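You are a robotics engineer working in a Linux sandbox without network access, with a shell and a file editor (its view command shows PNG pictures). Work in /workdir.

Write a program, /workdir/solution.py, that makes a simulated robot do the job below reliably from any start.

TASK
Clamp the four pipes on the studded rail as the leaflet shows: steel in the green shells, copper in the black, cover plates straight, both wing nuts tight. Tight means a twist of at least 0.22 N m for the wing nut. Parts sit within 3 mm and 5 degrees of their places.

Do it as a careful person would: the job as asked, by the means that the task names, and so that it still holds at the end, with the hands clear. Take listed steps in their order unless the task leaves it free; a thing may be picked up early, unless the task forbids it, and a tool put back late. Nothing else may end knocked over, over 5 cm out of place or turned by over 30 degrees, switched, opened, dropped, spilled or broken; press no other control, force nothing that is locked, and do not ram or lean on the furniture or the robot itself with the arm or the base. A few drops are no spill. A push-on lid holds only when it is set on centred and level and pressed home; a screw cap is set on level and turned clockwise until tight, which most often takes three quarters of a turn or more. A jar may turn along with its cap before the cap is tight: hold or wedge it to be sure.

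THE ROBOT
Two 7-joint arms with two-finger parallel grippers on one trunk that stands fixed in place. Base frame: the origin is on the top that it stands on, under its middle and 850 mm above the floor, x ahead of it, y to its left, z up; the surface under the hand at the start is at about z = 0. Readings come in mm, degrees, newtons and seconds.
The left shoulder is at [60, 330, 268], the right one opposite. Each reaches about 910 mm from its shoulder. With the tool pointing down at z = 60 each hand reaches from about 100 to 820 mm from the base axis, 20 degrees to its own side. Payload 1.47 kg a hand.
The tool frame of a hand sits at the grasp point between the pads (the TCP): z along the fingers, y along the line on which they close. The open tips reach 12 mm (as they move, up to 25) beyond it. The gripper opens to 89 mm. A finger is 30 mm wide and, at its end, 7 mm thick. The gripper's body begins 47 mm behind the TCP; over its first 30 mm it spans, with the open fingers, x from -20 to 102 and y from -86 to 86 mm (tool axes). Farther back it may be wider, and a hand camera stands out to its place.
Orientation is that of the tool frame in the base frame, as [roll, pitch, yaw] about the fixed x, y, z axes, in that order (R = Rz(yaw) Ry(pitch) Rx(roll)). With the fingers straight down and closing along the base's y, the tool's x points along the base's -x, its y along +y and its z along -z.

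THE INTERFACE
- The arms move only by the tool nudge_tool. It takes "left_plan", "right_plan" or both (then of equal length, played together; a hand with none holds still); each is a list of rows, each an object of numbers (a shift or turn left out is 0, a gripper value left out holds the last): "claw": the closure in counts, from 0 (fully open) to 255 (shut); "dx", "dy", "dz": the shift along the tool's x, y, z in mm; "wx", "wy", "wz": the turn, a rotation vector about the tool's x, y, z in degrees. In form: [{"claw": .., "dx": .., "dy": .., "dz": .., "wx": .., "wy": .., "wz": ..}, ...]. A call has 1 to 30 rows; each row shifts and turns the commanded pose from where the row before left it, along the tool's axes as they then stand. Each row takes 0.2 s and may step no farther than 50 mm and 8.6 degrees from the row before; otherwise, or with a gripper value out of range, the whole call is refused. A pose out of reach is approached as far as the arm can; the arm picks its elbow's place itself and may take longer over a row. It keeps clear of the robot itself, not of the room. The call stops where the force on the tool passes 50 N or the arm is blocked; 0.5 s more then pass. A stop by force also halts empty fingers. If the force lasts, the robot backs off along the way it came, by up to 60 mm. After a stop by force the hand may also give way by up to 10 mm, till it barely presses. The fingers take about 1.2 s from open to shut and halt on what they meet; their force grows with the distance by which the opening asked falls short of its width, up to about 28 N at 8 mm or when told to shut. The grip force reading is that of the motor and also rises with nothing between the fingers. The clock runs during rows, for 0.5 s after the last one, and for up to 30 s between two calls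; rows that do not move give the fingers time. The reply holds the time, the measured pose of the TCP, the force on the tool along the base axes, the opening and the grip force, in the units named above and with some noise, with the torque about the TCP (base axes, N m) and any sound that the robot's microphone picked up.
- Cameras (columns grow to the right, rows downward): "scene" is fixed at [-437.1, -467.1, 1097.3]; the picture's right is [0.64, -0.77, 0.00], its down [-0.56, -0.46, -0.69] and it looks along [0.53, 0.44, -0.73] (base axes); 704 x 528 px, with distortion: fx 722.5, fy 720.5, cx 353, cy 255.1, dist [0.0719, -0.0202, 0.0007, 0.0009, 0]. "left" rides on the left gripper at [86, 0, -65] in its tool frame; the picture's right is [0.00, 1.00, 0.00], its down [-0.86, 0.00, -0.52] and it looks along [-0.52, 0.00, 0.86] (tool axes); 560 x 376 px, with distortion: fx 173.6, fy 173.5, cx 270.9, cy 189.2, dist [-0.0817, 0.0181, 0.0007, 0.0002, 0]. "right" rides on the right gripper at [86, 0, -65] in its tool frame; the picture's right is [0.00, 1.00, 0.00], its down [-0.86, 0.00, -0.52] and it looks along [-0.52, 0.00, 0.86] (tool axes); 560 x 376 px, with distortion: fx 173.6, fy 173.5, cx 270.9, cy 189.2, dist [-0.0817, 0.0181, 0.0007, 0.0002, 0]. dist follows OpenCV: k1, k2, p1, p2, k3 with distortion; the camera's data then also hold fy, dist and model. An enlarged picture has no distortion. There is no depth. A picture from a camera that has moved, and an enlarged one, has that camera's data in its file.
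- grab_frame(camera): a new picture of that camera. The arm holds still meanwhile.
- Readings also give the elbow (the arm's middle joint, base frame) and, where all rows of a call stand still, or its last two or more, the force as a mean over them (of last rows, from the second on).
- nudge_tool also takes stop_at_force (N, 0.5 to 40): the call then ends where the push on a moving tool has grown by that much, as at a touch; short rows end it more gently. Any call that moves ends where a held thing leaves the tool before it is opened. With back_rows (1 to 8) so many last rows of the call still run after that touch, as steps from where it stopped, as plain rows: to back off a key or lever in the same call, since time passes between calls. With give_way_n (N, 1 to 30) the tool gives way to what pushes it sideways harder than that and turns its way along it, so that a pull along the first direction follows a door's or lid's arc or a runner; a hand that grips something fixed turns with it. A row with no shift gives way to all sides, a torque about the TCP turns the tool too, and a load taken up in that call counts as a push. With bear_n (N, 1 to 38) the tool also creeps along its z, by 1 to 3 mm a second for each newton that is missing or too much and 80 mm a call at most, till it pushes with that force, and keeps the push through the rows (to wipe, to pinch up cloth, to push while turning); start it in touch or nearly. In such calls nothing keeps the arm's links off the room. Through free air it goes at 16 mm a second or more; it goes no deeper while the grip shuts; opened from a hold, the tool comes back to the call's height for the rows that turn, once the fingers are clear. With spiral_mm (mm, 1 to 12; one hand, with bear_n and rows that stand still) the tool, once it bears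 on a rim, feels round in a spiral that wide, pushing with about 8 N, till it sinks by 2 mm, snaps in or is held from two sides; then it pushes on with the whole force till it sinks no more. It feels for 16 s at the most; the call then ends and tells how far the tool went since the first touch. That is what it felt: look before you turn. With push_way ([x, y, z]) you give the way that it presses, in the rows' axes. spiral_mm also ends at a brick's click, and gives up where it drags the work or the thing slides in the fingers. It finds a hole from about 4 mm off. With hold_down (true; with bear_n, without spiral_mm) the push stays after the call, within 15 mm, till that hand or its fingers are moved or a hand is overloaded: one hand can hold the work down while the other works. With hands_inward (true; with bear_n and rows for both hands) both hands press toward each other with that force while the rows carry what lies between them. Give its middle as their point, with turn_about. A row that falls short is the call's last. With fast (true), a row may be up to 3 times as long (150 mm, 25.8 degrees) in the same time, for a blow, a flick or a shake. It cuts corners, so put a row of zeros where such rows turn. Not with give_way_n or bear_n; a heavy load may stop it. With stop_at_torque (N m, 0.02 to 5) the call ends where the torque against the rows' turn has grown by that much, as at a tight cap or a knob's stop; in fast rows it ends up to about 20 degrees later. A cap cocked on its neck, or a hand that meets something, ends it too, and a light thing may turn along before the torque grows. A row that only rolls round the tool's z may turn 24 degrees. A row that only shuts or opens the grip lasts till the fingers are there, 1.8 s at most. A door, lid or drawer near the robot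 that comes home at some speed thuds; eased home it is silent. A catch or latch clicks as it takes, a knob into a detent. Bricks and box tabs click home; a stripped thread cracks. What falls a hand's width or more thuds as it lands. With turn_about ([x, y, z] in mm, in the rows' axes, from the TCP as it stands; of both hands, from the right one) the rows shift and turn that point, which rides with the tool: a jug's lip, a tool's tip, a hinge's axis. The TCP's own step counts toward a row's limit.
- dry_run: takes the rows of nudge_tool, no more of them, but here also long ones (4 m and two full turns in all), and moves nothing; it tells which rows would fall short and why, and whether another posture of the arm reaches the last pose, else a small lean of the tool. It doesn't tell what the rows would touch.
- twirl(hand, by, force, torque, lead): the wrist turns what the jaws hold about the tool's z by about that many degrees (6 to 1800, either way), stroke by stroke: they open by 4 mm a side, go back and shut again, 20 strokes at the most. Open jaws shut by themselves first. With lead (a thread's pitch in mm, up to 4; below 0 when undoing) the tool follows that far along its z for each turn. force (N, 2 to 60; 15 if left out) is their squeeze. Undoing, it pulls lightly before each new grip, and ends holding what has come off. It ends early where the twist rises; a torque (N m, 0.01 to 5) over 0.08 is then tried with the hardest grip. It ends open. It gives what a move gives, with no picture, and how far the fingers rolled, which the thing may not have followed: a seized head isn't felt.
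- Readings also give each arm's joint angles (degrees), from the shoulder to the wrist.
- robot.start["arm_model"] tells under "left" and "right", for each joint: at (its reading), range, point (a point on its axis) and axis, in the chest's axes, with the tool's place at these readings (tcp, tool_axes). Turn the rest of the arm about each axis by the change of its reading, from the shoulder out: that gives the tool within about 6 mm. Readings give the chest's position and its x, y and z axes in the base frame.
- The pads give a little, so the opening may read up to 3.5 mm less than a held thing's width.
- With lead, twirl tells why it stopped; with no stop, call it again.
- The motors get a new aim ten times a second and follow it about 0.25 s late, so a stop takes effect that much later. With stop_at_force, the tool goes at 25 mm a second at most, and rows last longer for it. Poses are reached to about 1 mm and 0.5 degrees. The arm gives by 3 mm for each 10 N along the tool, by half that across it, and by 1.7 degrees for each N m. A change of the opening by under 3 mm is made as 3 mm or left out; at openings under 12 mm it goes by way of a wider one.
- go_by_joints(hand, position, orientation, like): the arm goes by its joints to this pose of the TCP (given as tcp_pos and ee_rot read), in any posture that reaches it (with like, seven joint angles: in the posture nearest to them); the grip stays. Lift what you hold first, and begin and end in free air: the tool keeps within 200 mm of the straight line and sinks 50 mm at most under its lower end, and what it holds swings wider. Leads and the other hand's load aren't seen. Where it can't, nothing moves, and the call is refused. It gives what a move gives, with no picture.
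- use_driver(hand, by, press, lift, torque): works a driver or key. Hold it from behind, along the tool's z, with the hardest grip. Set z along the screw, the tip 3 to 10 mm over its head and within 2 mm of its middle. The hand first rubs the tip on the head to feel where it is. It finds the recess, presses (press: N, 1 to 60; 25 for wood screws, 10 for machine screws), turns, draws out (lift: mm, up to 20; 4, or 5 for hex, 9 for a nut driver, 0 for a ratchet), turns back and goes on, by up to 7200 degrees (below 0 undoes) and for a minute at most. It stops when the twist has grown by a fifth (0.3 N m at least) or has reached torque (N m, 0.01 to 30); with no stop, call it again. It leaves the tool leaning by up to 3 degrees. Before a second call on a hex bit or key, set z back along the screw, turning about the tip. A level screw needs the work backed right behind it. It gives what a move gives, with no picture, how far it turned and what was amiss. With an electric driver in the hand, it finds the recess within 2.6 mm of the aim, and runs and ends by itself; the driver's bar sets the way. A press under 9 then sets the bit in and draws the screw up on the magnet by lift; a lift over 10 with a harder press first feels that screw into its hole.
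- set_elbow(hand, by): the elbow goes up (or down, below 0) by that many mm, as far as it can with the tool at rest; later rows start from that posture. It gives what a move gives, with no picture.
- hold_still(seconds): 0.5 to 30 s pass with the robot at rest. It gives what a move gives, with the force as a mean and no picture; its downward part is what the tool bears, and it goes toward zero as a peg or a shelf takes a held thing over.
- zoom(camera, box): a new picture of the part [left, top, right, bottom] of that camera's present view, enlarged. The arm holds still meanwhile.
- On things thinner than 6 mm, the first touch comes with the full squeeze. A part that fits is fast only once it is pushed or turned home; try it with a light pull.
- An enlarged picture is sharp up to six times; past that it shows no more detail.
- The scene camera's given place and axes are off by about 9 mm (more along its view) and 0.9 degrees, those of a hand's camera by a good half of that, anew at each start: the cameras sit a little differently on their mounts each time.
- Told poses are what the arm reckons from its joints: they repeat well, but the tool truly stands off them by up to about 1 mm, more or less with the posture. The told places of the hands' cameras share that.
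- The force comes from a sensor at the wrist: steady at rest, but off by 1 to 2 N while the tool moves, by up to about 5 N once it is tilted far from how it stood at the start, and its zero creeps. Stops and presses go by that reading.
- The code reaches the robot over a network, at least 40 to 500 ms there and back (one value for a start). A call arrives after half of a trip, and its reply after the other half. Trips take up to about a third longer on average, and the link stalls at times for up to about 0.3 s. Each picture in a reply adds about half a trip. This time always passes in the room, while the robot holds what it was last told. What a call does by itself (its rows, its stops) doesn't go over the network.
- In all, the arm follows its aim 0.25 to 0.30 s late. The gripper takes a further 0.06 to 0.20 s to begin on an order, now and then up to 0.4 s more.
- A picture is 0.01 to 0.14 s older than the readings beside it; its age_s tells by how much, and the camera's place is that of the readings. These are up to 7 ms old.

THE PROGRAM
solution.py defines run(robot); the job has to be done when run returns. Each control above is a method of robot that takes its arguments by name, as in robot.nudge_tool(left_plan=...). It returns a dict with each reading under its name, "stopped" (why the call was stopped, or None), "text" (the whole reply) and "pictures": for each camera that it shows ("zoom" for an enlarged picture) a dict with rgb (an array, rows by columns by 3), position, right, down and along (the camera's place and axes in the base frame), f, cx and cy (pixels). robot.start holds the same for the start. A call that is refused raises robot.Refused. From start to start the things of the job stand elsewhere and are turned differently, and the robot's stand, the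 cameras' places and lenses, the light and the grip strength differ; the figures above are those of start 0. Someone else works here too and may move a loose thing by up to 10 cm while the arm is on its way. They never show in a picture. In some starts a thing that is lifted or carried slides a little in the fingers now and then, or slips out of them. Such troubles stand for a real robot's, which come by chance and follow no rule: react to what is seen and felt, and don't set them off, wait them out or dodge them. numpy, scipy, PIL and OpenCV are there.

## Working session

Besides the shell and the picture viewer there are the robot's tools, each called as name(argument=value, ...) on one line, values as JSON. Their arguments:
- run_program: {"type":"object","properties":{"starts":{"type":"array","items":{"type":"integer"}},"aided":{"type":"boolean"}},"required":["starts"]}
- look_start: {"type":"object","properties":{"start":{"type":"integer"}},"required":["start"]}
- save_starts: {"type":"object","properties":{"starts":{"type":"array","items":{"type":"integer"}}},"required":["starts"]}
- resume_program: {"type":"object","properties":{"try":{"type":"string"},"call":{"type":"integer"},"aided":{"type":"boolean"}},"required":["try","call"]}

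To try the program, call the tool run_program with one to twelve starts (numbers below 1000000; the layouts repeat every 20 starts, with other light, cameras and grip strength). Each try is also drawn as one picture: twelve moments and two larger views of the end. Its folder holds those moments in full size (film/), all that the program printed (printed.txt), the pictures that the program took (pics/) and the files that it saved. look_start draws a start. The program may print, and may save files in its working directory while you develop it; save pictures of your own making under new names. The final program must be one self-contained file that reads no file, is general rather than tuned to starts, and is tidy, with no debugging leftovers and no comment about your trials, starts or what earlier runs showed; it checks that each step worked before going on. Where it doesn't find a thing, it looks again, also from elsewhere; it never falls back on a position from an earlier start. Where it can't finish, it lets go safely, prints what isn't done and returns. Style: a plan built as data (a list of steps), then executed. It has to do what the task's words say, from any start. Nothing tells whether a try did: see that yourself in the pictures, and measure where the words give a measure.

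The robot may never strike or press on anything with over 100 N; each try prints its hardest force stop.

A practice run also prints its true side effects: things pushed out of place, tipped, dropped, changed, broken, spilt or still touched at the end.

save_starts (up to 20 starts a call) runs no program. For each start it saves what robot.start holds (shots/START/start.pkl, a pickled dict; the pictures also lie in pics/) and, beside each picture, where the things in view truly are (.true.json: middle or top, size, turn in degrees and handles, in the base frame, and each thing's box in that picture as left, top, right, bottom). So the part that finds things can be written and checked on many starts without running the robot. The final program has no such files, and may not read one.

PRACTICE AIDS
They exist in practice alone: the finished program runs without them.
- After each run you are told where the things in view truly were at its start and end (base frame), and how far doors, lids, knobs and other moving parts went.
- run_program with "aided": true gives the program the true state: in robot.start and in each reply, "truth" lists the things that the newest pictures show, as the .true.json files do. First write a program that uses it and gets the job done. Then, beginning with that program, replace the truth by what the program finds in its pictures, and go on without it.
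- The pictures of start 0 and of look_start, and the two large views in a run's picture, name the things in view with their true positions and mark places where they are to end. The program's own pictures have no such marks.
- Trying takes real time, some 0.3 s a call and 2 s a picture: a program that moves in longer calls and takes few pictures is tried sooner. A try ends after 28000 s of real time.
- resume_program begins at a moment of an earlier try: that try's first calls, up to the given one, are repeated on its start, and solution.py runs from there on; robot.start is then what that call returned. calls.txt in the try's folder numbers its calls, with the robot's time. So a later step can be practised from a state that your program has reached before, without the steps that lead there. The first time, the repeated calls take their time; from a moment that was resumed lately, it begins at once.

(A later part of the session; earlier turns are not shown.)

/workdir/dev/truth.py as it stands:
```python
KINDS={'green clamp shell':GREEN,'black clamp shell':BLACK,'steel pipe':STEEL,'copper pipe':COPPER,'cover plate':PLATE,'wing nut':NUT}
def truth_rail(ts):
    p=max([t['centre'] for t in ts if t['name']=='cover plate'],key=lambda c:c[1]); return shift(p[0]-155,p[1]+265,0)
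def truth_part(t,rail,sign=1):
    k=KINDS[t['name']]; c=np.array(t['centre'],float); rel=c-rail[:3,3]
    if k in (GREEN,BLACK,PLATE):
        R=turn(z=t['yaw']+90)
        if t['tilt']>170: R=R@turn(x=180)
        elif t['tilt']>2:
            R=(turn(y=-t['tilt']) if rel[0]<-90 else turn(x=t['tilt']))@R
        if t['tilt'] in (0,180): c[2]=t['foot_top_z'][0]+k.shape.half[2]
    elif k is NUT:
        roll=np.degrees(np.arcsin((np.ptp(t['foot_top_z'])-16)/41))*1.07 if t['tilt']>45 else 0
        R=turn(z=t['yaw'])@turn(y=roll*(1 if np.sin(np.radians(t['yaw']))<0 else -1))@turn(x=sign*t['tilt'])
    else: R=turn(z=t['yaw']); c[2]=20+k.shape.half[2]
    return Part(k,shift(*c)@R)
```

```bash
cd /workdir; cat src/g_handle.py src/h_job.py
```

```text
# ---------------------------------------------------------------- taking and putting

def look_at(hand, part, margin):
    return snap(hand, apply(part.pose, part.kind.shape.corners), margin)


def nearest_twin(kind, pose, like):
    return min((pose @ twin for twin in kind.twins), key=lambda twin: apart(twin, like)[1])


def fit_on_rail(cell, view, part, pose):
    """The fit of a part near a level pose on the rail."""
    kind, solids = part.kind, [solid for other in cell.parts if other is not part for solid in other.solids()]
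    if kind.is_pipe:
        return fit_pipe(view, kind, pose, solids, 20, 1.5)
    fits = [fit_part(view, kind, pose @ turn(z=yaw), solids, [2, 2, 0.01, 0.01, 0.01, 5], [3, 2, 1.2, 0.8, 0.6]) for yaw in (0, 9, -9)]
    return max(fits, key=lambda fit: fit.evidence)


def remeasure(cell, hand, part, radius):
    """Measures a part anew from where the hand is; it is lost if it does not show within the radius."""
    kind, view = part.kind, look_at(hand, part, radius + 8)
    if part.pose[2, 3] > SEAT:
        fit = fit_on_rail(cell, view, part, part.pose)
    else:
        fit = identify(cell, view, kind, part.pose[:3, 3], radius, part.pose, part)
    if fit.quality > kind.least:
        part.pose = nearest_twin(kind, fit.pose, part.pose)
    elif kind.is_pipe or part.pose[2, 3] < SEAT:       # what is on a stud cannot have left it
        cell.lose(part)
        raise Trouble(f'the {kind.name} is not where it was')


def grasp(hand, part, grip):
    """Goes in along the fingers and shuts them on the part."""
    tool, opening = part.pose @ grip.pose, hand.gap
    short, narrow = (1.5, max(grip.width - 3.7, 1.5)) if grip.final else (5, 3)      # any hold will do to lay a nut elsewhere
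    hand.approach(tool @ shift(z=-30))
    if not hand.feel(tool, 5) or apart(hand.pose, tool)[0] < short:
        hand.shut()
        if narrow < hand.gap < grip.width + short + 0.5:
            x, _, z, _, pitch, _ = untwist(inverse(hand.pose) @ tool)
            hand.load, hand.load_pose = part, twist([x, 0, z, 0, pitch, 0]) @ inverse(grip.pose)
            return
        hand.open(opening)
    hand.retreat(tool @ shift(z=-HOVER))
    raise Trouble(f'the fingers did not get hold of the {part.kind.name}')


def seen_in_hand(hand, slides=()):
    """The load's pose in the tool's frame, as the camera shows it; a slide (down, and tipped) has to fit clearly better than none."""
    part, pose = hand.load, hand.pose @ hand.load_pose
    if part.kind.is_pipe:
        return hand.load_pose
    view = snap(hand, apply(pose, part.kind.shape.corners), 12)
    guesses = [nudged(pose, [0, 0, down, 0, tipped, 0], hand.pose) for down, tipped in ((0, 0), *slides)]
    fits = [fit_part(view, part.kind, guess, [], [3, 0.3, 2, 0.5, 5, 1], [4, 3, 2, 1.2, 0.8, 0.6], hand.pose) for guess in guesses]
    return inverse(hand.pose) @ max(fits, key=lambda fit: fit.quality + 0.14 * (fit is fits[0])).pose


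def take(cell, part, carry):
    hand, grip, planned = carry.hand, carry.grip, part.pose
    hand.open(carry.opening)
    hand.travel(way_in(planned @ grip.pose), carry.taking)
    remeasure(cell, hand, part, 12)
    if max(apart(planned, part.pose)) > 9 or finger_room(cell.solids(part), (part.pose @ grip.pose)[None], [hand.gap, grip.width])[0] < -0.5:
        raise Trouble(f'the {part.kind.name} needs another grip')
    grasp(hand, part, grip)
    hand.load_origin, hand.load_seen = part.pose, seen_in_hand(hand)
    hand.retreat(shift(z=headroom(part.kind, part.pose)) @ hand.aim)


def bring(hand, goal, like):
    """Carries the load to above a goal, and allows for its sliding in the fingers on the way."""
    kind = hand.load.kind
    hand.travel(way_down(kind, goal, inverse(hand.load_pose)), like)
    seen = seen_in_hand(hand, ((4, 0), (4, 7), (4, -7)))
    distance, degrees = apart(hand.load_seen, seen)
    if distance > 1 or degrees > 1.5:
        hand.load_pose, hand.load_seen = seen @ inverse(hand.load_seen) @ hand.load_pose, seen


def lower(hand, goal, start=12.0):
    """Lets the load down to a goal until it touches; a nut stays just short of that, or it may spring out."""
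    tool = goal @ inverse(hand.load_pose)
    hand.approach(shift(z=start) @ tool)
    hand.feel(shift(z=0.5 if hand.load.kind is NUT else -2.5) @ tool, 3, 2)


def release(hand):
    """Opens a little, and draws back to where the camera sees the part."""
    rise, start = headroom(hand.load.kind, hand.load.pose), hand.aim
    hand.open(openings(hand.gap)[1])
    if start[2, 2] > -0.99:
        hand.retreat(start @ shift(z=-30))
    hand.retreat(shift(z=start[2, 3] + rise - hand.aim[2, 3]) @ hand.aim)


def put_down(cell, hand, goal, like=None):
    """Sets the load on the bench."""
    part = hand.load
    bring(hand, goal, like)
    lower(hand, goal)
    release(hand)
    part.pose = goal
    remeasure(cell, hand, part, 20)


def rake_out(cell, part, rake):
    """Pushes a part to where it can be taken; unless the camera has it close by, it is then looked for anew."""
    hand, poker, planned = rake.hand, rake.poker, part.pose
    watched = not (poker.pipe or part.kind.is_pipe)
    take(cell, poker.pipe, poker.fetch) if poker.pipe else hand.open(30)
    hand.travel(rake.poses()[:1], rake.posture)
    if watched:
        remeasure(cell, hand, part, 12)
        if apart(planned, part.pose)[0] > 4:
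            raise Trouble(f'the {part.kind.name} needs another push')
    if not poker.pipe:
        hand.shut()
    cell.pushes.append((part.pose[:3, 3], rake.way))
    hand.approach(rake.pose(back=20))
    if not hand.feel(rake.pose(), 3, 3) or apart(hand.pose, rake.start)[0] < 2.5:
        hand.feel(rake.pose(1), 6)
        part.pose = shift(*0.6 * (hand.pose - rake.start)[:3, 3]) @ part.pose
        hand.retreat(shift(*-3 * unit(rake.way)) @ hand.aim)
    hand.retreat(hand.aim @ shift(*-poker.hover * poker.end[:3, 2]))
    if not watched:
        cell.lose(part)
    put_down(cell, hand, hand.load_origin, poker.fetch.taking) if poker.pipe else hand.open(50)
    if watched:
        remeasure(cell, hand, part, 15 + 0.6 * np.linalg.norm(rake.way))


# ---------------------------------------------------------------- mounting

PITCH, SNUG, TIGHT = 1.25, 0.13, 0.37       # the thread's pitch, and torques in N m


def above(hand, goal):
    """How high the load is above its goal."""
    return (hand.pose @ hand.load_pose)[2, 3] - goal[2, 3]


def pecks(hand, goal):
    """Sets the load on the stud's tip, at its goal and then round it; yields how far the stud goes into its hole."""
    rim = STUD_TIP - goal[2, 3] + hand.load.kind.shape.half[2]
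    for x, y in [(0, 0), *arc(0, 0, 1.6, count=7), *arc(0, 0, 3.2, count=13)]:
        hand.glide(shift(x, y, rim + 4) @ goal @ inverse(hand.load_pose))
        hand.press(4, [{}] * 13, give_way_n=1.5)
        yield rim - above(hand, goal)
        hand.retreat(shift(z=rim + 4 - above(hand, goal)) @ hand.aim)


def rail_in(cell, view):
    return fit_rail(cell, [view], view.hand.bias @ cell.rail, [2, 2, 0.01, 0.01, 0.01, 1], [4, 3, 2, 1.2, 0.8, 0.6]).pose


def measure_mounted(cell, hand, part):
    """The poses of a part and of the rail, as one view shows both, so that the camera's errors cancel."""
    points = apply(part.pose, part.kind.shape.corners)
    if part.kind.is_pipe:
        points = np.vstack([part.pose[:3, 3], points[(points - part.pose[:3, 3]) @ hand.pose[:3, 0] > 0]])
    view = snap(hand, points, 25)
    fit = fit_on_rail(cell, view, part, part.pose)
    if fit.quality < 0.6 * part.kind.least:
        raise Trouble(f'the {part.kind.name} does not show in its place')
    rail = rail_in(cell, view)
    distance, degrees = apart(rail, hand.bias @ cell.rail)
    if distance > 2.5 or degrees > 1:
        find_rail(cell, hand)
        rail = rail_in(cell, view)
    return fit.pose, rail


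def make_sure(cell, hand, part, grip, place):
    """Checks that a part sits in its place, and sets it right if it does not."""
    for leeway in (1.4, 1.6, 1.9, 2.2):
        part.pose, rail = measure_mounted(cell, hand, part)
        goal = nearest_twin(part.kind, rail @ place, part.pose)
        distance, degrees = apart(part.pose, goal)
        along = abs((inverse(goal) @ part.pose)[0, 3])
        if distance < 3 and degrees < 2.5 and (along < leeway or not part.kind.is_pipe):
            part.pose, part.placed = cell.rail @ place, True
            return
        grip = min((other for _, other, _ in usable_grips(cell, part)), key=lambda other: sum(apart(other.pose, grip.pose)), default=grip)
        hand.open(openings(grip.width)[1])
        hand.travel(way_in(part.pose @ grip.pose))
        grasp(hand, part, grip)
        hand.glide(shift(z=1.5) @ hand.aim)
        lower(hand, goal, 1.5)
        release(hand)
        part.pose = goal
    raise Trouble(f'the {part.kind.name} does not stay in its place')


def lay_on(cell, carry, place):
    """Mounts the shell, pipe or plate that is held, giving way to whatever guides it."""
    hand, goal = carry.hand, carry.goal
    part = hand.load
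    if part.kind.is_pipe:
        hand.approach(shift(z=12) @ goal @ inverse(hand.load_pose))
        hand.press(6, [{}] * 13, give_way_n=1.5)
    elif any(depth > 4 for depth in pecks(hand, goal)):
        for _ in range(3):
            if (height := above(hand, goal) - part.kind.overreach) > 2.5:
                hand.press(4, [{}] * min(30, 5 + int(height / 1.5)), give_way_n=1.5)
    lowest, highest = (-9, 9) if part.kind.is_pipe else (-3, 5 + part.kind.overreach)     # a pipe's height in the fingers is not seen
    if not lowest < above(hand, goal) < highest:
        raise Misfit(f'the {part.kind.name} did not come to its seat')
    aside = part.pose[:2, 3] - goal[:2, 3]
    release(hand)
    part.pose = shift(*aside) @ goal
    make_sure(cell, hand, part, carry.grip, place)


def start_thread(hand, goal):
    """Turns the nut onto its stud until it holds a light pull, and gives its pose then."""
    nut = hand.load
    for depth in pecks(hand, goal):
        if depth < 1:
            continue
        first, down = nut.pose, -UP @ hand.aim[:3, :3]
        hand.press(5, [row(spin=7.5 * down)] * 24, give_way_n=1.5, turn_about=hand.load_pose[:3, 3].tolist())
        last = nut.pose
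        hand.press(3, [{}] * 5, UP, give_way_n=1.5)
        if above(hand, last) < 2.5:
            return shift(*(first + last)[:2, 3] / 2 - goal[:2, 3], last[2, 3] - goal[2, 3]) @ goal @ turn(z=180)
        hand.nudge([row(spin=-7.5 * down)] * 24)
    raise Misfit('the thread did not take')


def screw_on(cell, carry, place):
    """Mounts the nut that is held, half a turn at a time, and tightens it."""
    hand, nut, grip = carry.hand, carry.hand.load, carry.grip.pose
    nut.pose, nut.placed = start_thread(hand, carry.goal), True
    turned, torque = 180.0, 0.0
    while torque < TIGHT:
        if turned > 172:
            hand.open(50)
            hand.nudge([{'wz': -22.5}] * 8)
            nut.pose, turned, idle, snug = nut.pose @ turn(z=180), turned - 180, hand.read('wrist_torque')[2], torque > SNUG / 2
            hand.glide(shift(z=1) @ nut.pose @ grip)
            hand.shut()
        start = hand.pose
        if snug:
            hand.nudge([{'wz': 2.5}] * 2 + [{}] * 2)
        else:
            snug = hand.nudge([{'wz': 12, 'dz': PITCH / 30}] * 15, stop_at_torque=SNUG)
        degrees = (untwist(inverse(start) @ hand.pose)[5] + 90) % 360 - 90
        nut.pose, turned = nut.pose @ twist([0, 0, -PITCH * degrees / 360, 0, 0, -degrees]), turned + degrees
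        torque = hand.read('wrist_torque')[2] - idle
        if nut.pose[2, 3] < carry.goal[2, 3] - 3:
            raise Trouble('the wing nut does not get tight')
    hand.open(50)
    hand.retreat(shift(z=HOVER) @ hand.aim)
    if nut.pose[2, 3] > carry.goal[2, 3] + 3:
        raise Trouble('the wing nut jams above its seat')


# ---------------------------------------------------------------- the job

def choose_part(cell, step):
    """The part that is easiest to bring to a step's place, and the carry or push that comes next for it."""
    kind, goals = step.kind, step.goals(cell)
    if cell.count(kind) < kind.count:
        survey(cell, [kind], cell.last_seen.get(kind))
    parts = sorted((part for part in cell.parts if part.kind is kind and not part.placed),
                   key=lambda part: (part.pose[2, 3] < SEAT, round(overturn(part.pose, goals) / 45), part.pose[1, 3]))
    parts = [part for part in parts if overturn(part.pose, goals) < overturn(parts[0].pose, goals) + 100]
    for part in parts:
        if carry := plan_carry(cell, part, goals):
            return part, carry
    for part in parts:
        if part.pose[2, 3] < SEAT and (rake := plan_rake(cell, part)):
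            return part, rake
    for part in parts:
        cell.lose(part)
    raise Impasse(f'no {kind.name} can be taken' if parts else f'no {kind.name} is to be found')


def let_go(cell, hand):
    """Puts what a hand holds back where it came from, else on a free spot, else on whatever is under it."""
    part, origin = hand.load, hand.load_origin
    elsewhere = [laid(part.kind, shift(*spot - origin[:3, 3]) @ origin, BOARD_TOP) for spot in free_spots(cell, part)]
    hand.retreat(shift(z=headroom(part.kind, part.pose)) @ hand.aim)
    for goal in [origin] * int(origin[2, 3] < SEAT and hand.load_seen is not None) + elsewhere:
        with contextlib.suppress(Trouble):
            if hand.load_seen is not None:
                put_down(cell, hand, goal)
            else:
                hand.travel(way_down(part.kind, goal, inverse(hand.load_pose)))
                break
        if not hand.load:
            return
    any(hand.feel(shift(z=-100) @ hand.aim) for _ in range(5))
    release(hand)
    cell.lose(part)


def recover(cell):
    """Empties the hands and brings them into the clear."""
    for hand in cell.hands:
        with contextlib.suppress(Trouble):
            if hand.load:
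                let_go(cell, hand)
            if finger_room(cell.solids(), hand.pose[None], [hand.gap])[0] < 10:
                hand.open(max(hand.gap, 20))
                hand.retreat(hand.aim @ shift(z=-LIFT))


def draw_out(cell, attempts=6):
    """Rakes out the parts that the fingers cannot get at, while there is still a pipe to do it with."""
    kinds = BLACK, PLATE, NUT
    for _ in range(attempts):
        for kind in kinds:
            survey(cell, [kind], cell.last_seen.get(kind))
        trapped = [part for part in cell.parts if part.kind in kinds and part.pose[2, 3] < SEAT and not usable_grips(cell, part)]
        rakes = [(part, rake) for part in trapped if not (rake := plan_rake(cell, part)) or rake.poker.pipe]
        if not rakes:
            return
        part, rake = rakes[0]
        try:
            rake_out(cell, part, rake) if rake else cell.lose(part)
        except Trouble as trouble:
            print(f'raking: {trouble}')
            recover(cell)


@dataclass
class Chore:
    """A step that prepares others."""
    words: str
    carry_out: object


@dataclass
class Step:
    """A step that mounts one part."""
    words: str
    kind: Kind
    place: np.ndarray       # in the rail's frame
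    mount: object = lay_on

    def goals(self, cell):
        turns = [turn(z=yaw) for yaw in range(0, 360, 45)] if self.kind is NUT else self.kind.twins
        return [cell.rail @ self.place @ twin for twin in turns]

    def carry_out(self, cell, attempts=20):
        done, impasses = sum(part.placed for part in cell.parts), 0
        for _ in range(attempts):
            try:
                part, move = choose_part(cell, self)
                if isinstance(move, Rake):
                    rake_out(cell, part, move)
                else:
                    part.shunned.append(move.grip)
                    take(cell, part, move)
                    if move.final:
                        move.goal = move.hand.bias @ move.goal
                        bring(move.hand, move.goal, move.setting)
                        return self.mount(cell, move, self.place)
                    put_down(cell, move.hand, move.goal, move.setting)
                part.shunned.clear()
            except Trouble as trouble:
                print(f'{self.words}: {trouble}')
                recover(cell)
                impasses += isinstance(trouble, Impasse)
                if impasses > 3 or sum(part.placed for part in cell.parts) > done:
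                    raise
                if isinstance(trouble, Misfit):
                    find_rail(cell, move.hand)
        raise Trouble('every attempt failed')


STUDS, FLIPPED, ALONG_RAIL = (('left', STUD_Y), ('right', -STUD_Y)), turn(x=180), turn(z=90)
PLAN = [
    Chore('board, rail and parts found', get_ready),
    *[Step(f'green shell, grooves up, on the {stud} stud', GREEN, shift(0, y, 125)) for stud, y in STUDS],
    *[Step(f'{which} steel pipe', STEEL, shift(x, 0, 134.1) @ ALONG_RAIL) for which, x in (('far', 24), ('near', -24))],
    *[Step(f'green shell, grooves down, on the {stud} stud', GREEN, shift(0, y, 143.1) @ FLIPPED) for stud, y in STUDS],
    *[Step(f'black shell, grooves up, on the {stud} stud', BLACK, shift(0, y, 159.2)) for stud, y in STUDS],
    Chore('parts drawn out of tight places', draw_out),
    *[Step(f'{which} copper pipe', COPPER, shift(x, 0, 166.4) @ ALONG_RAIL) for which, x in (('far', 20), ('near', -20))],
    *[Step(f'black shell, grooves down, on the {stud} stud', BLACK, shift(0, y, 173.7) @ FLIPPED) for stud, y in STUDS],
    *[Step(f'cover plate on the {stud} stud', PLATE, shift(0, y, 183.3)) for stud, y in STUDS],
    *[Step(f'wing nut tight on the {stud} stud', NUT, shift(0, y, 196.3), screw_on) for stud, y in STUDS],
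]


def run(robot):
    cell, to_do = Cell(robot), list(PLAN)
    try:
        while to_do:
            to_do[0].carry_out(cell)
            print(f'Done: {to_do.pop(0).words}')
    except Trouble as trouble:
        print(f'Stopped: {trouble}. Not done: {"; ".join(step.words for step in to_do)}.')
    for hand in cell.hands:
        with contextlib.suppress(Trouble):
            hand.park()
```

```bash
cd /workdir; cp -r src bak/src_050; cat dev/sub.py; cat dev/jam.py; cat dev/hook.py; cat dev/load.py; cat /tmp/t_loc.py
```

```text
def sub(f,a,b):
    import glob
    f=glob.glob('/workdir/src/'+f+'*')[0] if '/' not in f else f
    s=open(f).read(); assert s.count(a)==1,(f,a,s.count(a)); open(f,'w').write(s.replace(a,b))

# ======== practice: pipes laid down in awkward places
def lay_awkwardly(cell, kind, random):
    part=min((p for p in cell.parts if p.kind is kind and not p.placed),key=lambda p: random.random())
    for _ in range(30):
        mode=random.integers(4)
        yaw=random.normal(0,(2,6,15,40)[mode]); x=55+random.uniform(-70,70); y=random.uniform(240,(430,430,480,480)[mode])
        goal=cell.board@shift(x,y,72)@turn(z=yaw)
        if distance_to_boxes(apply(goal,kind.shape.points),moved(cell.board,TALL_FIXTURE)+moved(cell.rail,RAIL_SOLIDS)).min()<15: continue
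        carry=choose_carry(cell,part,usable_grips(cell,part),[goal],False)
        if carry: break
    take(cell,part,carry); hand=carry.hand
    bring(hand,goal,carry.setting); tool=goal@inverse(hand.load_pose)
    hand.approach(tool); hand.feel(shift(z=-25)@tool,2,3); release(hand)
    print('LAID',kind.name,round(x),round(y),round(yaw)); cell.lose(part); cell.last_seen[kind]=apply(cell.board,(55,330,12))
def back_home(cell):
    for part in [p for p in cell.parts if p.kind.is_pipe and p.placed][::-1]:
        for attempt in range(4):
            try:
                homes=[cell.board@shift(*h) for h in part.kind.homes if distance_to_boxes(apply(cell.board,[h]),cell.screens())[0]>3]
                part.placed=False
                carry=choose_carry(cell,part,usable_grips(cell,part),homes,False)
                take(cell,part,carry); put_down(cell,carry.hand,carry.goal,carry.setting); break
            except Trouble as t:
                print('home:',t); recover(cell)
                if part not in cell.parts: break
def jam_run(robot):
    cell=Cell(robot); random=np.random.default_rng(int(abs(robot.start['left_tcp_pos'][0]*1000))+SEED)
    try:
        for step in PLAN[:3]: step.carry_out(cell)
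        for trial in range(TRIALS):
            kind=COPPER if trial==TRIALS-1 else STEEL
            if kind is COPPER:
                for step in PLAN[5:9]: step.carry_out(cell)
            elif trial: back_home(cell)
            survey(cell,[STEEL,COPPER],apply(cell.board,(55,330,12)))
            try: lay_awkwardly(cell,kind,random)
            except Trouble as t: print('laying:',t); recover(cell)
            for step in PLAN[3:5] if kind is STEEL else PLAN[10:12]: step.carry_out(cell)
            print('OK')
    except Trouble as t: print('Stopped',t)
run=jam_run; SEED=0; TRIALS=5

# ======== development hooks
import pickle, time, inspect
np.set_printoptions(precision=2,suppress=True,linewidth=170)
LOG={'n':0,'label':'','truth':None,'calls':0}
_view_init=View.__init__
def _saving_init(self,picture,hand):
    _view_init(self,picture,hand)
    fr=inspect.stack(0)[2]; L=fr.frame.f_locals; cell=hand.cell
    if fr.function.startswith('<') or fr.function=='look_at': fr=inspect.stack(0)[3]; L=fr.frame.f_locals
    kind=L.get('kind') or getattr(L.get('part'),'kind',None)
    LOG['n']+=1; self.name='v%03d_%s%s'%(LOG['n'],fr.function.replace('_',''),'-'+hand.side[0]+('-'+kind.name.split()[0] if kind and fr.function!='survey' else ''))
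    extra={k:L[k] for k in('point','radius','spot') if k in L}
    if 'part' in L and L['part'] in cell.parts: extra['part']=cell.parts.index(L['part'])
    pickle.dump(dict(png=cv2.imencode('.png',self.rgb)[1].tobytes(),f=self.focal,cx=self.centre[0],cy=self.centre[1],tool=self.tool,gap=self.gap,side=hand.side,camera=hand.camera,truth=LOG['truth'],extra=extra,rail=cell.rail,board=cell.board,robot=cell.robot_solids(),call=LOG['calls'],joints=[h.joints for h in cell.hands],parts=[(p.kind.name,p.pose,p.placed) for p in cell.parts],load=(hand.load.kind.name,hand.load_pose) if hand.load else None),open(self.name+'.pkl','wb'))
View.__init__=_saving_init
_call=Cell.call
def _logging_call(self,control,**a):
    LOG['calls']+=1
    try: r=_call(self,control,**a)
    except Refusal as e: note('REFUSED',e,a,[h.joints for h in self.hands]); raise
    if r.get('truth') is not None: LOG['truth']=r['truth']
    return r
Cell.call=_logging_call
def note(*a): print(*a,file=open('log.txt','a'))
def things_of(t): return t['things'] if isinstance(t,dict) else t
_print=print
def print(*a,**k):
    if 'file' in k: return _print(*a,**k)
    note('##',round(LOG.get('t',0)),'call',LOG['calls'],*a)
    if not str(a[0]).startswith('Done'): _print(round(LOG.get('t',0)),*a)
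def truth_near(kind,p):
    ts=[t for t in things_of(LOG['truth'] or []) if t['name'].split()[0]==kind.name.split()[0]]
    if not ts: return 'no truth'
    t=min(ts,key=lambda t:np.linalg.norm(np.array(t['centre'])-p)); return 'err %s (yaw %s tilt %s)'%((p-np.array(t['centre'])).round(1),t['yaw'],t['tilt'])
def yaw_of(P): return round(float(np.degrees(np.arctan2(P[1,0],P[0,0]))),1)
def wrap(name,after=None,before=None):
    f=globals()[name]
    def g(*a,**k):
        if before: before(*a,**k)
        r=f(*a,**k)
        if after: after(r,*a,**k)
        return r
    globals()[name]=g
def state(cell):
    ix=lambda p: cell.parts.index(p) if p else None
    return dict(board=cell.board,rail=cell.rail,parts=[(p.kind.name,p.pose,p.placed) for p in cell.parts],hands=[(h.camera,h.aim,ix(h.load),h.load_pose,h.load_origin,h.load_seen) for h in cell.hands],bias=[h.bias for h in cell.hands],reading={k:v for k,v in cell.reading.items() if k not in('pictures','truth')},start={k:(v if k!='pictures' else {c:{**p,'rgb':p['rgb'].shape} for c,p in v.items()}) for k,v in cell.robot.start.items() if k!='truth'},calls=LOG['calls'])
def save_state(cell,name): pickle.dump(state(cell),open('s%03d_%s.pkl'%(LOG['calls'],name),'wb'))
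def f1(x): return np.round(x,1)
wrap('identify',lambda f,cell,view,kind,point,*a,**k: note('  identify',view.name,(point-cell.board[:3,3]).round(),'->',f1(f.pose[:3,3]-cell.board[:3,3]),'yaw',yaw_of(f.pose),'up',f.pose[2,:3],'q %.2f'%f.quality,truth_near(kind,f.pose[:3,3])))
wrap('locate_cap',lambda f,views,kind,pose,cap,reach,solids: note('   cap',[v.name for v in views],f1(f.pose[:3,3]-pose[:3,3]),'q %.2f'%f.quality))
wrap('locate_pipe',lambda f,cell,hand,kind,guess: note('  locate',kind.name,f1(guess[:3,3]-cell.board[:3,3]),yaw_of(guess),'->',f1(f.pose[:3,3]-cell.board[:3,3]),'yaw',yaw_of(f.pose),'pitch %.1f'%np.degrees(f.pose[2,0]),'q %.2f'%f.quality,truth_near(kind,f.pose[:3,3])))
wrap('fit_on_rail',lambda f,cell,view,part,pose: note('  on rail',view.name,f1(untwist(inverse(pose)@f.pose)),'q %.2f'%f.quality,truth_near(part.kind,f.pose[:3,3])))
wrap('fit_rail',lambda f,cell,views,*a: note('  rail',[v.name for v in views],f1(f.pose[:3,3]),yaw_of(f.pose),'q %.2f'%f.quality))
wrap('take',None,lambda cell,part,c: note(' take',LOG['calls'],part.kind.name,f1(part.pose[:3,3]-cell.board[:3,3]),c.hand.side,'FINAL' if c.final else 'stage','w %.1f o %.0f'%(c.grip.width,c.opening),'at',f1(c.grip.pose[:3,3]+c.grip.pose[:3,2]*finger_reach(c.grip.width)),'lean %.0f -> %.0f'%(angle((part.pose@c.grip.pose)[:3,2],-UP),angle((c.goal@c.grip.pose)[:3,2],-UP)),'goal',f1(c.goal[:3,3]-cell.board[:3,3]),'tip %.0f'%angle(c.goal[:3,2],UP)))
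wrap('grasp',lambda r,hand,part,grip: note('  gap',hand.gap,'force',hand.read('force'),f1(untwist(hand.load_pose@grip.pose))))
wrap('seen_in_hand',lambda r,hand,*a: note('  in hand',LOG['n'],f1(untwist(r@inverse(hand.load_pose))[3:]),f1(r[:3,3]-hand.load_pose[:3,3]),'gap',hand.gap,truth_near(hand.load.kind,(hand.pose@hand.load_pose)[:3,3])))
wrap('release',None,lambda hand: note('  release at',f1(untwist(inverse(hand.cell.rail)@hand.load.pose)[:3]),hand.read('force')))
wrap('choose_part',None,lambda cell,step: save_state(cell,'choose'))
_move=Hand.move
def _noting_move(self,control,**a):
    p,t=self.pose,self.cell.reading['time_s']
    try: return _move(self,control,**a)
    finally:
        r=self.cell.reading; LOG['t']=r['time_s']
        _print(LOG['calls'],round(r['time_s']),self.side[0],control[:5],*[k[:6] for k in a if k in('bear_n','spiral_mm','stop_at_force','stop_at_torque')],self.joints.round(),f1(self.pose[:3,3]),self.gap,self.read('force'),self.read('wrist_torque')[2],(r['stopped'] or '')[:150],file=open('moves.txt','a'))
        if r['stopped'] or 'bear_n' in a or 'stop_at_torque' in a or a.get(self.side+'_plan',[{}])[0]=={'wz':2.5}: note('    move',LOG['calls'],{k:v for k,v in a.items() if k in('bear_n','spiral_mm','stop_at_force','stop_at_torque')},f1(self.pose[:3,3]-p[:3,3]),'turn %.0f gap %.0f'%(untwist(inverse(p)@self.pose)[5],self.gap),'F',self.read('force'),'T',self.read('wrist_torque'),'%.1fs'%(r['time_s']-t),(r['stopped'] or '')[:70])
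Hand.move=_noting_move
wrap('rake_out',lambda r,cell,part,d: note('  raked to',f1(part.pose[:3,3]-cell.board[:3,3])),lambda cell,part,d: note(' rake',LOG['calls'],part.kind.name,f1(part.pose[:3,3]-cell.board[:3,3]),d.hand.side,'by',d.way.round(),'tool z',d.start[:3,2],'y',d.start[:3,1],'end',f1((d.start@d.poker.end)[:3,3]-cell.board[:3,3]),(d.start@d.poker.end)[:3,2],'PIPE' if d.poker.pipe else ''))
wrap('calibrate',lambda r,hand: note('  camera',hand.side,f1(untwist(inverse(CAMERA)@hand.camera))))
def restore_state(robot,S,fresh=True):
    """A cell in a saved state; the readings are the robot's if fresh."""
    now=robot.start; st=dict(S['start']); st['pictures']={c:{**p,'rgb':np.zeros(p['rgb'],np.uint8)} for c,p in st['pictures'].items()}
    robot.start=st; cell=Cell(robot); cell.reading=now if fresh and 'left_tcp_pos' in now else S['reading']
    kinds={k.name:k for k in(GREEN,BLACK,STEEL,COPPER,PLATE,NUT)}
    cell.board,cell.rail=S['board'],S['rail']; cell.parts=[Part(kinds[n],P,pl) for n,P,pl in S['parts']]
    for h,(h.camera,h.aim,i,h.load_pose,h.load_origin,h.load_seen) in zip(cell.hands,S['hands']): h.load=None if i is None else cell.parts[i]
    for h,b in zip(cell.hands,S.get('bias',[])): h.bias=b
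    LOG['calls']=S['calls']; return cell
import sys,glob,pickle,time,json,os
os.environ['OMP_NUM_THREADS']=os.environ['OPENBLAS_NUM_THREADS']='1'
sys.path.insert(0,'/workdir/dev')
for f in sorted(glob.glob('/workdir/src/*.py')): exec(compile(open(f).read(),f,'exec'))
np.set_printoptions(precision=2,suppress=True,linewidth=170); cv2.setNumThreads(1)
exec(open('/workdir/dev/truth.py').read())
import lay
BYNAME={k.name:k for k in KINDS.values()}
class FakeCell(Cell):
    def __init__(s,d):
        s.rail,s.board,s.hands,s.d=d['rail'],d.get('board',d['rail']),[],d
        s.parts=[Part(BYNAME[n],P,pl) for n,P,pl in d['parts']]
    def robot_solids(s): return s.d.get('robot',[])
class FakeHand: pass
def loadview(f):
    d=pickle.load(open(f,'rb')); h=FakeHand(); h.side,h.camera,h.pose,h.gap,h.cell=d['side'],d['camera'],d['tool'],d['gap'],FakeCell(d)
    h.load,h.load_pose=(Part(BYNAME[d['load'][0]],np.eye(4)),d['load'][1]) if d.get('load') else (None,None)
    v=View(dict(rgb=cv2.imdecode(np.frombuffer(d['png'],np.uint8),1),f=d['f'],cx=d['cx'],cy=d['cy']),h); v.d=d; v.cell=h.cell; v.x=d['extra']; v.name=f.split('/')[-1][:-4]; v.file=f
    return v
def views(run,pat): return [loadview(f) for f in sorted(glob.glob(run+'/v*'+pat+'*.pkl'))]
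def truths(run):
    k=int(run.rstrip('/').split('start')[-1])%20; ts=lay.things(k); rail=truth_rail(ts); return rail,[truth_part(t,rail) for t in ts]
def montage(ims,cols,scale=1,f='/workdir/v/a.png',names=None):
    ims=[cv2.resize(np.ascontiguousarray(i),None,fx=scale,fy=scale,interpolation=cv2.INTER_AREA) for i in ims]
    h=max(i.shape[0] for i in ims); w=max(i.shape[1] for i in ims); rows=(len(ims)+cols-1)//cols
    m=np.zeros((h*rows,w*cols,3),np.uint8)
    for k,i in enumerate(ims):
        if i.ndim==2: i=np.dstack([i]*3)
        i=np.ascontiguousarray(i.astype(np.uint8))
        if names: cv2.putText(i,names[k],(3,11),0,.4,(255,0,0),1)
        m[k//cols*h:k//cols*h+i.shape[0],k%cols*w:k%cols*w+i.shape[1]]=i
    cv2.imwrite(f,m[...,::-1])
def overlay(v,items,k=1,colour=(255,0,255),im=None):
    im=cv2.resize(v.rgb,None,fx=k,fy=k,interpolation=cv2.INTER_CUBIC) if im is None else im
    for it in items:
        o=it if isinstance(it,Outline) else Outline(v,it[0],inverse(v.camera)@it[1],v.fingers())
        for p,r in zip(o.pixels,o.rim):
            p=(p+.5)*k-.5
            if 0<=p[0]<im.shape[1]-1 and 0<=p[1]<im.shape[0]-1: cv2.circle(im,(int(round(p[0])),int(round(p[1]))),1,colour if r else (0,255,255),-1)
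    return im
exec(open('/workdir/dev/load.py').read())
for run in sys.argv[1:]:
    vs=views(run,'viewcaps')
    for i in range(0,len(vs),4):
        a,b,c,d=vs[i:i+4]
        def view_caps(cell,hand,pose): return [(a,c),(b,d)]
        P=a.cell.board@shift(5.2,267.5,30)@turn(z=177)
        t=time.time(); f=locate_pipe(a.cell,None,STEEL,P); print(untwist(inverse(a.cell.board)@f.pose),np.degrees(f.pose[2,0]),f.quality,time.time()-t)
```

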